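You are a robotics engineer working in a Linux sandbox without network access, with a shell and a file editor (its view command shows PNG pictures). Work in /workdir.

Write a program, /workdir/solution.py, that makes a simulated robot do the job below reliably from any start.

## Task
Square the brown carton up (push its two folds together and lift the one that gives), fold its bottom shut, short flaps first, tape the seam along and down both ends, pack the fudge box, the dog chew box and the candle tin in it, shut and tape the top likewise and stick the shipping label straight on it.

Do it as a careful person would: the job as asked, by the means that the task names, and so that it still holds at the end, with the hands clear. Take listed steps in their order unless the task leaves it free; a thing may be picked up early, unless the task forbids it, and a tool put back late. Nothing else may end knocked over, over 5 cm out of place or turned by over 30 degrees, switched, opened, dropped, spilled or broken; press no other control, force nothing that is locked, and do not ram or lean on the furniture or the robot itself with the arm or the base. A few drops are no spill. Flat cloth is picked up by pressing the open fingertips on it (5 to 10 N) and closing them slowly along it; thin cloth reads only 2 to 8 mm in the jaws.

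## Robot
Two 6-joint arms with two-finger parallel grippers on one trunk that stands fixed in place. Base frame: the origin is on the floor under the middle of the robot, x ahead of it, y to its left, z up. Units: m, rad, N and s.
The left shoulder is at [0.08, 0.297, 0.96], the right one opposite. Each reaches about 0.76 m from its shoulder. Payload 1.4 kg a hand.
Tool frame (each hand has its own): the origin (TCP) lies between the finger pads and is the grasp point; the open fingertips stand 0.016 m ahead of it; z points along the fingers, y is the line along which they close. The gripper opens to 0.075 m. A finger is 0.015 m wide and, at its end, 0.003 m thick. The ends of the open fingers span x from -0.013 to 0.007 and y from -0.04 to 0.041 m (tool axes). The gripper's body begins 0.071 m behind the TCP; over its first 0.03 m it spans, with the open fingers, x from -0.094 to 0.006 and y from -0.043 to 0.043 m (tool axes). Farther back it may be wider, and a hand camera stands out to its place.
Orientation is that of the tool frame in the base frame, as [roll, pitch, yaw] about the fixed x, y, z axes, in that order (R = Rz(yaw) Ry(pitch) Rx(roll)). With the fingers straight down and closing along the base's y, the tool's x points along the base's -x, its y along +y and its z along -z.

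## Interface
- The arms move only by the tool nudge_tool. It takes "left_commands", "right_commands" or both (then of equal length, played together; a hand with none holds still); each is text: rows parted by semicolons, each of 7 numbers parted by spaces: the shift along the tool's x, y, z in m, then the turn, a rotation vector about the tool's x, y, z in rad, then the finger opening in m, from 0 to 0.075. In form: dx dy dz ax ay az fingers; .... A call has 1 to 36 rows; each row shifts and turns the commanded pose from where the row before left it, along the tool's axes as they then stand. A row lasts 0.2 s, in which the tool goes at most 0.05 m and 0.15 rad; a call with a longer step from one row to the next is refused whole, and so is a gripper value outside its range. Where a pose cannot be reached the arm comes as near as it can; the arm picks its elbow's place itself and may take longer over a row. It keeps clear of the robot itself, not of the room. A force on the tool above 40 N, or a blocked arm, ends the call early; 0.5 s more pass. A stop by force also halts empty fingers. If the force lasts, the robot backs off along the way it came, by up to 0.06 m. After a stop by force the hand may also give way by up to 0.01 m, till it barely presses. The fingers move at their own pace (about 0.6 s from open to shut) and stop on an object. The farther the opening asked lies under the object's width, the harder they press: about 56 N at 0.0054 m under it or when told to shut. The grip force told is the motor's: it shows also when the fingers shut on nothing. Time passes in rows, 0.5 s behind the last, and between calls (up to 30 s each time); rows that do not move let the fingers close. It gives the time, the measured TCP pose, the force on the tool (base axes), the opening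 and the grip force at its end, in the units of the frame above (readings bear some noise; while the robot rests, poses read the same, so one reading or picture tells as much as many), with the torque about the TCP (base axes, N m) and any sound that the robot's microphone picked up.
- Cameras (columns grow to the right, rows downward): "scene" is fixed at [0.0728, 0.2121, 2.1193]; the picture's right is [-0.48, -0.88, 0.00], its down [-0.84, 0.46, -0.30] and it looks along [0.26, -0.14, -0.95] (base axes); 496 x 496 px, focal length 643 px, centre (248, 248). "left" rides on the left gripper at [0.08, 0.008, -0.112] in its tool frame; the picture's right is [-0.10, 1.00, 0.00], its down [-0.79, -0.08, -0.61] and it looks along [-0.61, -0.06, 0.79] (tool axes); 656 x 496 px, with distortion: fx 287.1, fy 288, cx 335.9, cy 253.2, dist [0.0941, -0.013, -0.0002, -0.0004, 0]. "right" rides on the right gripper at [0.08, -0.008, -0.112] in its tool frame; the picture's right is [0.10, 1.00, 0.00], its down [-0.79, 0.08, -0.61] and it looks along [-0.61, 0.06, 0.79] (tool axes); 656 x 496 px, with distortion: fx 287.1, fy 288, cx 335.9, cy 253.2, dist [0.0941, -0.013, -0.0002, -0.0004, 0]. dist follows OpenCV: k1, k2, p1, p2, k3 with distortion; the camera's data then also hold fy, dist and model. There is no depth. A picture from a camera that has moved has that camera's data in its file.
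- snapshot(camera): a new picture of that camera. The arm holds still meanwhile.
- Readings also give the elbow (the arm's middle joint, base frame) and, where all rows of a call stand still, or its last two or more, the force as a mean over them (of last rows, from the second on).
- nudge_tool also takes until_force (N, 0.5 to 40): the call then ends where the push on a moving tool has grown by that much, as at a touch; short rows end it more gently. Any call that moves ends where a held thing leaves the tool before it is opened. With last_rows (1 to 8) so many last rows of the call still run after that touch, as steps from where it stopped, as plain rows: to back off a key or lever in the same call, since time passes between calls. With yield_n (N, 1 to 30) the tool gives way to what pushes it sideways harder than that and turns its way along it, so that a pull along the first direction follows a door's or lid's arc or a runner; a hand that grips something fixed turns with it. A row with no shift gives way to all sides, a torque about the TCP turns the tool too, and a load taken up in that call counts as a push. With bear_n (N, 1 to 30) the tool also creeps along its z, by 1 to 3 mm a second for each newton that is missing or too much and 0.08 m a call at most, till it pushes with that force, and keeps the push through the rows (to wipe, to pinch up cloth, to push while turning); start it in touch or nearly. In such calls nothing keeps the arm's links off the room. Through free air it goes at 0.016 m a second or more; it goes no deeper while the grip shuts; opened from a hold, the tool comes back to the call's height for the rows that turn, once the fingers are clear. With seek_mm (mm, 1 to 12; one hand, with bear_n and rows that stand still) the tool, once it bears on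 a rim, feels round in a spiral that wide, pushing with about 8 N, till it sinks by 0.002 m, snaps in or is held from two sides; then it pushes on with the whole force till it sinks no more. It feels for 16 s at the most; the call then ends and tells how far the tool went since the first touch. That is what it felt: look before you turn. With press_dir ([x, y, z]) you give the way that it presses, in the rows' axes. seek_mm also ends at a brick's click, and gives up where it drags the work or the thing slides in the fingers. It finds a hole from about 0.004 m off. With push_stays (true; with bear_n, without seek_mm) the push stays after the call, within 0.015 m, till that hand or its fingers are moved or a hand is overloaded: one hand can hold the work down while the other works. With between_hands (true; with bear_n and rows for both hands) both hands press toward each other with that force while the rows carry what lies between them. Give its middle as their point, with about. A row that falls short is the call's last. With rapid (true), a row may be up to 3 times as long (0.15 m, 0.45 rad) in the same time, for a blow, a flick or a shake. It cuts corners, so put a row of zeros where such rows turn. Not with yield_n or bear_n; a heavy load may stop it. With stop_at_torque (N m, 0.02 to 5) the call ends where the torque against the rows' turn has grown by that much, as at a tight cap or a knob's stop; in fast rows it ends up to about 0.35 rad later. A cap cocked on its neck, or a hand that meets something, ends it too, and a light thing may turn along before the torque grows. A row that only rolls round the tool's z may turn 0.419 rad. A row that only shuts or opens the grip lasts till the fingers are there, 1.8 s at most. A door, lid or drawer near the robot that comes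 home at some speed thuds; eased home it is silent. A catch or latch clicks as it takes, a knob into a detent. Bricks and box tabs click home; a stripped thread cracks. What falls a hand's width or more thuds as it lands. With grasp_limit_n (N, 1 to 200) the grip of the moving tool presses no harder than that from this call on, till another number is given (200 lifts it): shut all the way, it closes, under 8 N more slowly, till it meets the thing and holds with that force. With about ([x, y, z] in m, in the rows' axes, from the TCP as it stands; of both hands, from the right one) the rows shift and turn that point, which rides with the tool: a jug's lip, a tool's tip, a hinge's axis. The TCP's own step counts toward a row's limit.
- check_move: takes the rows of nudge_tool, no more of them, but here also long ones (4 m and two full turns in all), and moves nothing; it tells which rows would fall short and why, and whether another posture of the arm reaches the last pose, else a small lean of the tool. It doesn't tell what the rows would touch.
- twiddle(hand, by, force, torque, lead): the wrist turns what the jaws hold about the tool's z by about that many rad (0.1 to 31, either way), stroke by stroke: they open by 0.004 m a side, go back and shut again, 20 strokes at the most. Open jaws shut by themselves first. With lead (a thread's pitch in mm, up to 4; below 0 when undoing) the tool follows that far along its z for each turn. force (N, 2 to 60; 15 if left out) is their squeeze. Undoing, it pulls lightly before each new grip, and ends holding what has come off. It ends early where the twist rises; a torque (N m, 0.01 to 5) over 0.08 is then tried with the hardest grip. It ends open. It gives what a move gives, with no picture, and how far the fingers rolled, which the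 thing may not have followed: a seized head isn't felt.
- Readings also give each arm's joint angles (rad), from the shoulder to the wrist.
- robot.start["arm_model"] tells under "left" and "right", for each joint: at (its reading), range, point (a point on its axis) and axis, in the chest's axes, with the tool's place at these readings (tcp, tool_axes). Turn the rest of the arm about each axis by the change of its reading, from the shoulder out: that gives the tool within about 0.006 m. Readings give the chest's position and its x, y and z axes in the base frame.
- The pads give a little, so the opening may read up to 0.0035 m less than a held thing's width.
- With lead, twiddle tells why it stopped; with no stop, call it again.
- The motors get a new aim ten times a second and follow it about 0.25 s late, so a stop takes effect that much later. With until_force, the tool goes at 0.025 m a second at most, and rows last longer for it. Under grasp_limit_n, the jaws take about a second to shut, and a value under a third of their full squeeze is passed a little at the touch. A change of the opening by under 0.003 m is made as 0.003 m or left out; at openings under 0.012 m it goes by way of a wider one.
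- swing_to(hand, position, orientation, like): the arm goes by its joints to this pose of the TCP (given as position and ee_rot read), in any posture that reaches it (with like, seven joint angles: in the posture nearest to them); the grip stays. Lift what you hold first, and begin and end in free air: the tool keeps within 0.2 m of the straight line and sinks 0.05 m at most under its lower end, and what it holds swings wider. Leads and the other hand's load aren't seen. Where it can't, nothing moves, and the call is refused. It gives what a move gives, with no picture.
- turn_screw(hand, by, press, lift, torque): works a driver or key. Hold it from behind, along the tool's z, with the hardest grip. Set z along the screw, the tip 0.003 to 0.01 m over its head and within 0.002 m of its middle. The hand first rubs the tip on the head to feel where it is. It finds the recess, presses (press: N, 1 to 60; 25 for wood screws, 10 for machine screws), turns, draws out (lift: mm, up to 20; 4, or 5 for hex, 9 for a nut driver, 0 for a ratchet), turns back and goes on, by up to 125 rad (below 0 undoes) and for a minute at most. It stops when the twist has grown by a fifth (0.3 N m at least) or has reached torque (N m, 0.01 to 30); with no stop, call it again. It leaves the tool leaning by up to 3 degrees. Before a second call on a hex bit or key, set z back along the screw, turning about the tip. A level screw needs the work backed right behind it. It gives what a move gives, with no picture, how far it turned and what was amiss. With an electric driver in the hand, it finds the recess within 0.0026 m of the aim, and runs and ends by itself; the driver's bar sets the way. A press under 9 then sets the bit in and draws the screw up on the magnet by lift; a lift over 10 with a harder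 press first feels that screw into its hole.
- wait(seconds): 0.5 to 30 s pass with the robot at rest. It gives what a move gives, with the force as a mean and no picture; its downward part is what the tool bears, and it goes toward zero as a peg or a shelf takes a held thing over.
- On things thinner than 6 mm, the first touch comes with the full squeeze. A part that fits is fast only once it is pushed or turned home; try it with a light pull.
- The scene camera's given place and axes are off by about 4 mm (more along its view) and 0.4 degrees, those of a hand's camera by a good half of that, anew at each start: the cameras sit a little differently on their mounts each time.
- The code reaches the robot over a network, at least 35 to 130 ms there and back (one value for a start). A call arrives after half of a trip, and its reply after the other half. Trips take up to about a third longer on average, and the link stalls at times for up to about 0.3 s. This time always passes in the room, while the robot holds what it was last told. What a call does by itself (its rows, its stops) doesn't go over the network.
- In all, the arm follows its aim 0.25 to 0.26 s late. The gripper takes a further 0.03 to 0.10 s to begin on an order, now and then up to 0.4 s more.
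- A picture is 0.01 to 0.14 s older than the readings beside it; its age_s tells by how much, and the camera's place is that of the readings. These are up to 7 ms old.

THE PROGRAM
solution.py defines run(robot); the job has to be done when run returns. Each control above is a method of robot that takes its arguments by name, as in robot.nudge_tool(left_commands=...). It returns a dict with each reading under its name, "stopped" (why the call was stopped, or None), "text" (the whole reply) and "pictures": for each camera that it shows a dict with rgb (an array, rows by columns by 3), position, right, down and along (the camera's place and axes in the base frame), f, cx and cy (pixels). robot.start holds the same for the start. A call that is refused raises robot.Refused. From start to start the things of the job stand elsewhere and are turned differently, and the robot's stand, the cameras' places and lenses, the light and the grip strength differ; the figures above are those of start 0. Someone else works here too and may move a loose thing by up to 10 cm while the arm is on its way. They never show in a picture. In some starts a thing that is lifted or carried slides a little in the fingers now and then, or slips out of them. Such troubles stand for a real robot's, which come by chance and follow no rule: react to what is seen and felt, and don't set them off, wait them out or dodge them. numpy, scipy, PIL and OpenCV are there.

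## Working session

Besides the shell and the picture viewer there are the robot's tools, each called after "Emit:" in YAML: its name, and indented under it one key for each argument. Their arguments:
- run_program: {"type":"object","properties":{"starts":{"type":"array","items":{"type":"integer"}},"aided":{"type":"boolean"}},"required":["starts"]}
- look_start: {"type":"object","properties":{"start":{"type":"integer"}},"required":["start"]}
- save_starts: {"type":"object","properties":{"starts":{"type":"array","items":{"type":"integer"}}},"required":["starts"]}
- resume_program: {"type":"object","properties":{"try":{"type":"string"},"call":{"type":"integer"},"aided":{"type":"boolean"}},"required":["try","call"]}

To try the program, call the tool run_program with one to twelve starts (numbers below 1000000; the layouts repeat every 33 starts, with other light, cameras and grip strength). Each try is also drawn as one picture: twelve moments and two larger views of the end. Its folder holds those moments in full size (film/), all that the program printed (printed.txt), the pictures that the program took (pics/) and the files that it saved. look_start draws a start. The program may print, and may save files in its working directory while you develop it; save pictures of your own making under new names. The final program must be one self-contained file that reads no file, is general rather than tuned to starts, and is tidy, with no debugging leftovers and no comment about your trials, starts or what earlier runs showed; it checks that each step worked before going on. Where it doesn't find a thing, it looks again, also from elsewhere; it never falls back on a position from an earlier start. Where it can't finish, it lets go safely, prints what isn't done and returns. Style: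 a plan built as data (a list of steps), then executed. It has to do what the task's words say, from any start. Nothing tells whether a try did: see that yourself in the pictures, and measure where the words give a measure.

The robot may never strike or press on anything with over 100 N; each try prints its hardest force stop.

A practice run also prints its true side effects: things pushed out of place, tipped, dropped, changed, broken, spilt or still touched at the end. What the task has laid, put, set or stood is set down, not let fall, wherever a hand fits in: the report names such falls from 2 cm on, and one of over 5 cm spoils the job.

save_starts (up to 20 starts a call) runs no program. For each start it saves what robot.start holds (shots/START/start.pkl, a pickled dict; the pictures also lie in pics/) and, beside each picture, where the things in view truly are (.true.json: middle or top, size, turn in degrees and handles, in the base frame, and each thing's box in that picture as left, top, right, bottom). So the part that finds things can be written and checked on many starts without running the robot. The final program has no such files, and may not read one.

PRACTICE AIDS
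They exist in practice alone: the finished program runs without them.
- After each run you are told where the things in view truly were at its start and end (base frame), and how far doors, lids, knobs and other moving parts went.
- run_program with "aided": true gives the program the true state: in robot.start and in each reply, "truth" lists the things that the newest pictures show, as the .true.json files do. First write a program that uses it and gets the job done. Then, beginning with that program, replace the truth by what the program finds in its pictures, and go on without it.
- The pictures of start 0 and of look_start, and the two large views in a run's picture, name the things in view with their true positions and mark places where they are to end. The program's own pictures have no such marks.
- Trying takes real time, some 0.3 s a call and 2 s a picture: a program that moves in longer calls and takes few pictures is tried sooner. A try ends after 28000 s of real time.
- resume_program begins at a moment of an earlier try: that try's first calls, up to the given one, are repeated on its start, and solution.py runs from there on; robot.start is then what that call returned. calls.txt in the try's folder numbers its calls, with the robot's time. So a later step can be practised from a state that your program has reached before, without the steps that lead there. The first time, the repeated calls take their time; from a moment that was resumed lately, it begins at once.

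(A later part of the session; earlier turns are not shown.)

```bash
cd /workdir; ls; wc -l src/*; cat /tmp/x.py
```

```text
L
__pycache__
dev
pics
runs
shots
solution.py
src
src_087
start0
v
  218 src/a_kin.py
  126 src/b_rig.py
  325 src/c_see.py
  182 src/d_bench.py
  292 src/e_carton.py
  259 src/f_goods.py
  167 src/g_tape.py
   76 src/h_plan.py
 1645 total
def exp(bench):
    rig = bench.rig
    C = frame(under_wall(bench.carton))
    down = {"left": C @ stop_finger(0.13, -0.002, 38), "right": C @ fold_finger(0.43, 0)}
    bench.travel({h: 0 for h in HANDS}, **raised(down, 0.09))
    rig.move(step=0.02, jaws={h: 0 for h in HANDS}, **in_step(raised(down, 0.04), down))
    rig.move(step=0.008, left=C @ stop_finger(0.105, -0.002, 38), right=C @ fold_finger(0.39, 0))
    rig.move(step=0.015, right=[C @ fold_finger(*stage) for stage in [(0.39, 4), (0.39, 15), (0.39, 25), (0.39, 30)]])
    for span, a in [(0.37, 30), (0.35, 30), (0.33, 31), (0.31, 33), (0.29, 34), (.28, 35)]:
        rig.move(step=0.015, right=C @ fold_finger(span, a), left=rig.aimed('left'))
        log(rig.reply['left_contact_force'], rig.reply['right_contact_force'], [ints(np.degrees(rig.joints(h) - rig.goal[h])) for h in HANDS], [round(rig.lag(h) * 1000) for h in HANDS])
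PLAN[2] = Step('x', exp); TRIES = 1
def let_go(b): raise Done()
```

```bash
cd /workdir; cat src/a_kin.py src/b_rig.py
```

```text
"""Sets up a flat carton, packs three goods in it, tapes it shut and labels it.

The cameras and arms are first calibrated on the flat carton. After that every step looks at
its work, does it and checks the result. Lengths are in metres, angles in degrees (joints: rad).
"""
import copy
import itertools
from collections import namedtuple

import cv2
import numpy as np
from scipy.optimize import least_squares, nnls
from scipy.spatial.transform import Rotation

HANDS = ("left", "right")
SIDE = {"left": 1, "right": -1}
X, Y, UP = np.eye(3)
BOARD = 0.748


class Trouble(Exception):
    """A step did not go as it should."""


# ---------------------------------------------------------------- geometry

def cos(angle):
    return np.cos(np.radians(angle))


def sin(angle):
    return np.sin(np.radians(angle))


def wrap(angle, period=360):
    return (angle + period / 2) % period - period / 2


def unit(v):
    return np.asarray(v, float) / np.linalg.norm(v)


def level(heading):
    return np.array([cos(heading), sin(heading), 0.0])


def heading_of(v):
    return np.degrees(np.arctan2(v[1], v[0]))


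def dipped(direction, pitch):
    return direction * cos(pitch) - UP * sin(pitch)


def rot(axis, angle):
    x, y, z = unit(axis)
    K = np.array([[0, -z, y], [z, 0, -x], [-y, x, 0]])
    return np.eye(3) + sin(angle) * K + (1 - cos(angle)) * K @ K


def rotvec(R):
    return cv2.Rodrigues(np.ascontiguousarray(R))[0].ravel() if np.trace(R) < 2.999 else \
        np.array([R[2, 1] - R[1, 2], R[0, 2] - R[2, 0], R[1, 0] - R[0, 1]]) / 2


def pose(p, R=np.eye(3)):
    T = np.eye(4)
    T[:3, :3], T[:3, 3] = R, p
    return T


def twist(d):
    return pose(d[:3], cv2.Rodrigues(np.array(d[3:], float))[0])


def untwist(T):
    return np.r_[T[:3, 3], rotvec(T[:3, :3])]


def inverse(T):
    return pose(-T[:3, 3] @ T[:3, :3], T[:3, :3].T)


def carried(T, points):
    return np.asarray(points) @ T[:3, :3].T + T[:3, 3]


def shifted(T, d):
    return pose(T[:3, 3] + d, T[:3, :3])


def between(A, B, share):
    d = untwist(inverse(A) @ B)
    return A @ twist(d * share)


def gap(A, B):
    d = untwist(inverse(A) @ B)
    return np.linalg.norm(d[:3]), np.degrees(np.linalg.norm(d[3:]))


def axes(z, x=None, y=None):
    """A tool orientation from the fingers' direction and a hint for its x or its y axis."""
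    z = unit(z)
    x = unit(np.cross(np.cross(z, x) if y is None else y, z))
    return np.column_stack([x, np.cross(z, x), z])


def tip(point, z, x=None, y=None):
    """The tool pose that has the fingertips at this point and the fingers along z."""
    return pose(point - 0.016 * unit(z), axes(z, x, y))


def aim(eye, target, side=-UP):
    """The tool pose whose camera at eye sees the target above the fingers."""
    R = axes(target - eye, x=side) @ rot(Y, 14)
    return pose(eye - R @ [0.08, 0, -0.112], R)


def box(xs, ys, zs):
    return np.array(list(itertools.product(xs, ys, zs)), float)


def drum(x, y, radius, zs):
    return np.array([[x + radius * cos(a), y + radius * sin(a), z] for a in range(0, 360, 18) for z in zs])


def apart(A, B, enough=0.05):
    """The distance between two convex pieces, or `enough` if it is more."""
    if np.maximum(A.min(0) - B.max(0), B.min(0) - A.max(0)).max() > enough:
        return enough
    sums = np.repeat(np.eye(2), [len(A), len(B)], axis=1)
    return min(nnls(np.vstack([np.vstack([A - A[0], A[0] - B]).T, 30 * sums]), [0, 0, 0, 30, 30], maxiter=999)[1], enough)


def room(pieces, others):
    return min((apart(A, B) for A in pieces for B in others), default=0.05)


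# ---------------------------------------------------------------- arms

JOINTS = [0, 1, 3, 4, 5, 6]
STIFFNESS = np.array([80, 80, 80, 20, 10, 10.0])
SEEDS = [np.array([0, 0.7, 1.6, 0.4, 1.57, roll]) for roll in (0, -1.4, 1.4)]


class Arm:
    """The kinematics of one arm."""

    def __init__(self, start, hand):
        model, chest = start["arm_model"][hand], np.array(start["chest position"])
        self.zero = np.array(model["at"])[JOINTS]
        self.low, self.high = np.array(model["range"])[JOINTS].T
        self.points = np.array(model["point"])[JOINTS] + chest
        self.axes = np.array([unit(model["axis"][j]) for j in JOINTS])
        self.tool = pose(model["tcp"] + chest, Rotation.from_matrix(np.transpose(model["tool_axes"])).as_matrix())

    def corrected(self, offsets, base):
        """The same arm with its joints' readings off by offsets and its base displaced."""
        arm = copy.copy(self)
        B = pose(self.points[0]) @ twist(base) @ pose(-self.points[0])
        arm.zero, arm.tool = self.zero - offsets, B @ self.tool
        arm.points, arm.axes = carried(B, self.points), self.axes @ B[:3, :3].T
        return arm

    def chain(self, q):
        """The tool's pose, and a point on each joint's axis and its direction."""
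        R, t, points, directions = np.eye(3), np.zeros(3), [], []
        for p, axis, angle in zip(self.points, self.axes, q - self.zero):
            points.append(R @ p + t)
            directions.append(R @ axis)
            R = R @ cv2.Rodrigues(axis * angle)[0]
            t = points[-1] - R @ p
        return pose(t, R) @ self.tool, np.array(points), np.array(directions)

    def fk(self, q):
        return self.chain(q)[0]

    def jacobian(self, q):
        T, points, directions = self.chain(q)
        return T, np.vstack([np.cross(directions, T[:3, 3] - points).T, directions.T])

    def ik(self, T, q, margin=0.0, lever=0.25):
        """Joint angles for a pose and their miss; lever weighs a radian against a metre."""
        low, high = self.low + margin, self.high - margin
        q, weight = np.clip(q, low, high), np.repeat([1, lever], 3)
        for _ in range(50):
            F, J = self.jacobian(q)
            error = np.r_[T[:3, 3] - F[:3, 3], rotvec(T[:3, :3] @ F[:3, :3].T)] * weight
            if np.linalg.norm(error) < 5e-5:
                break
            J = J * weight[:, None]
            for _ in range(2):
                dq = np.linalg.solve(J.T @ J + 2e-5 * np.eye(6), J.T @ error)
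                J[:, ((q <= low) & (dq < 0)) | ((q >= high) & (dq > 0))] = 0
            if np.abs(dq).max() < 1e-4:
                break
            q = np.clip(q + dq * min(1, 0.4 / np.abs(dq).max()), low, high)
        return q, np.linalg.norm(error)

    def solve(self, T):
        """The best joint angles for a pose, wherever the arm is now, and their miss."""
        found = []
        for seed in SEEDS:
            found.append(self.ik(T, seed))
            if found[-1][1] < 3e-4:
                break
        return min(found, key=lambda f: f[1])

    def nearest(self, T, q):
        """Joint angles for the pose if it is in reach, else for its place with the tool leaning."""
        q, miss = self.ik(T, q, margin=0.02)
        return q if miss < 3e-4 else self.ik(T, q, margin=0.02, lever=0.02)[0]

    def ease(self, *poses):
        """The least room (rad) that the joints have in these poses; below zero out of reach."""
        solved = [self.solve(T) for T in poses]
        return min(min((q - self.low).min(), (self.high - q).min()) - 20 * miss for q, miss in solved)
from a_kin import *

OPEN = 0.075


class Rig:
    """Moves the hands along paths of true poses, in spite of the errors in the robot's readings."""

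    def __init__(self, robot):
        self.robot, self.reply = robot, robot.start
        self.model = {h: Arm(robot.start, h) for h in HANDS}
        self.arm = dict(self.model)
        self.opening = {h: OPEN for h in HANDS}
        self.goal, self.sent = {}, {}
        self.restart(*HANDS)

    def restart(self, *hands):
        """Lets the next moves begin where the hands are, not where they were told to be."""
        for h in hands:
            self.sent[h], self.goal[h] = self.reading(h), self.joints(h)

    def anchor(self, *hands):
        """Names the hands' poses outright, since rows only add to whatever pose the robot was holding."""
        for h in hands:
            turn = Rotation.from_matrix(self.sent[h][:3, :3]).as_euler("xyz")
            self.reply = self.robot.swing_to(hand=h, position=self.sent[h][:3, 3].tolist(), orientation=turn.tolist(),
                                             like=list(self.reply[h + "_joint angles"]))

    def reading(self, hand):
        turn = Rotation.from_euler("xyz", self.reply[hand + "_ee_rot"])
        return pose(self.reply[hand + "_position"], turn.as_matrix())

    def joints(self, hand):
        return self.model[hand].ik(self.reading(hand), np.array(self.reply[hand + "_joint angles"])[JOINTS])[0]

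    def at(self, hand):
        """Where the hand is."""
        return self.arm[hand].fk(self.joints(hand))

    def aimed(self, hand):
        """Where the hand was last told to be."""
        return self.arm[hand].fk(self.goal[hand])

    def fingertips(self, hand):
        return carried(self.at(hand), 0.016 * UP)

    def lag(self, hand):
        """How far the fingertips are held back from where they were told to be."""
        return np.linalg.norm(self.fingertips(hand) - carried(self.aimed(hand), 0.016 * UP))

    def width(self, hand):
        return self.reply[hand + "_width"]

    def braced(self, hand, T, *loads):
        """The pose to aim for so that the soft arm rests at T under these (point, force) loads."""
        arm = self.arm[hand]
        q = arm.nearest(T, arm.solve(T)[0])
        T, J = arm.jacobian(q)
        wrench = sum(np.r_[force, np.cross(point - T[:3, 3], force)] for point, force in loads)
        return arm.fk(q - J.T @ wrench / STIFFNESS)

    def pushing(self, hand, T, force):
        """The pose to aim for so that the fingertips push at T with this force."""
        return self.braced(hand, T, (carried(T, 0.016 * UP), -force))

    def trace(self, paths, step, turn):
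        """Joint angles, row by row, that take the hands through their paths in step."""
        rows = {h: [self.goal[h]] for h in paths}
        last = {h: self.aimed(h) for h in paths}
        for poses in zip(*paths.values()):
            gaps = [gap(last[h], T) for h, T in zip(paths, poses)]
            count = int(max(max(d / step, a / turn) for d, a in gaps)) + 1
            for h, T, (_, angle) in zip(paths, poses, gaps):
                arm, first = self.arm[h], rows[h][-1]
                final = arm.solve(T)[0] if angle > 40 else None
                for share in np.arange(1, count + 1) / count:
                    P, seed = between(last[h], T, share), rows[h][-1]
                    if final is not None:
                        seed = first + share * (final - first)
                        P[:3, :3] = (T if share == 1 else arm.fk(seed))[:3, :3]
                    rows[h].append(arm.nearest(P, seed))
                last[h] = T
        fine = {h: [] for h in paths}
        for k in range(1, len(rows[h])):
            gaps = [gap(self.model[h].fk(rows[h][k - 1]), self.model[h].fk(rows[h][k])) for h in paths]
            swing = max(np.abs(rows[h][k] - rows[h][k - 1]).max() for h in paths)
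            count = int(max(swing / 0.3, *[max(d / 0.047, a / 8.1) for d, a in gaps])) + 1
            for h in paths:
                fine[h] += list(np.linspace(rows[h][k - 1], rows[h][k], count + 1)[1:])
        return fine

    def move(self, step=0.04, turn=7.8, jaws=None, rest=0, grasp_limit=None, **paths):
        """Takes each named hand through a pose or a list of poses; jaws sets their openings."""
        self.opening.update(jaws or {})
        rows = self.trace({h: p if isinstance(p, list) else [p] for h, p in paths.items()}, step, turn)
        rows = {h: np.array(r + r[-1:] * rest) for h, r in rows.items()}
        total = len(next(iter(rows.values())))
        for part in np.array_split(np.arange(total), (total + 35) // 36):
            call = {"grasp_limit_n": grasp_limit} if grasp_limit else {}
            for h in rows:
                poses = [self.sent[h]] + [self.model[h].fk(q) for q in rows[h][part]]
                steps = [(*untwist(inverse(A) @ B), self.opening[h]) for A, B in zip(poses, poses[1:])]
                call[h + "_commands"] = ";".join(" ".join("%.6f" % v for v in row) for row in steps)
            self.reply = self.robot.nudge_tool(**call)
            for h in rows:
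                self.sent[h], self.goal[h] = self.model[h].fk(rows[h][part[-1]]), rows[h][part[-1]]
            why = self.reply["stopped"] or next((v for k, v in self.reply.items() if "out of reach" in k), None)
            if why:
                self.restart(*rows)
                raise Trouble("a move was cut short: %s" % why)

    def grip(self, grasp_limit=None, **jaws):
        self.move(jaws=jaws, grasp_limit=grasp_limit, **{h: self.aimed(h) for h in jaws})

    def settle(self, hand, T):
        """Corrects the hand's sag at T; gives a function that corrects poses near it alike."""
        now, aimed = self.at(hand), self.aimed(hand)
        shift, turn = aimed[:3, 3] - now[:3, 3], aimed[:3, :3] @ now[:3, :3].T

        def corrected(P):
            return pose(P[:3, 3] + shift, turn @ P[:3, :3])
        self.move(rest=1, **{hand: corrected(T)})
        return corrected

    def wait(self, seconds):
        self.reply = self.robot.wait(seconds=seconds)
```

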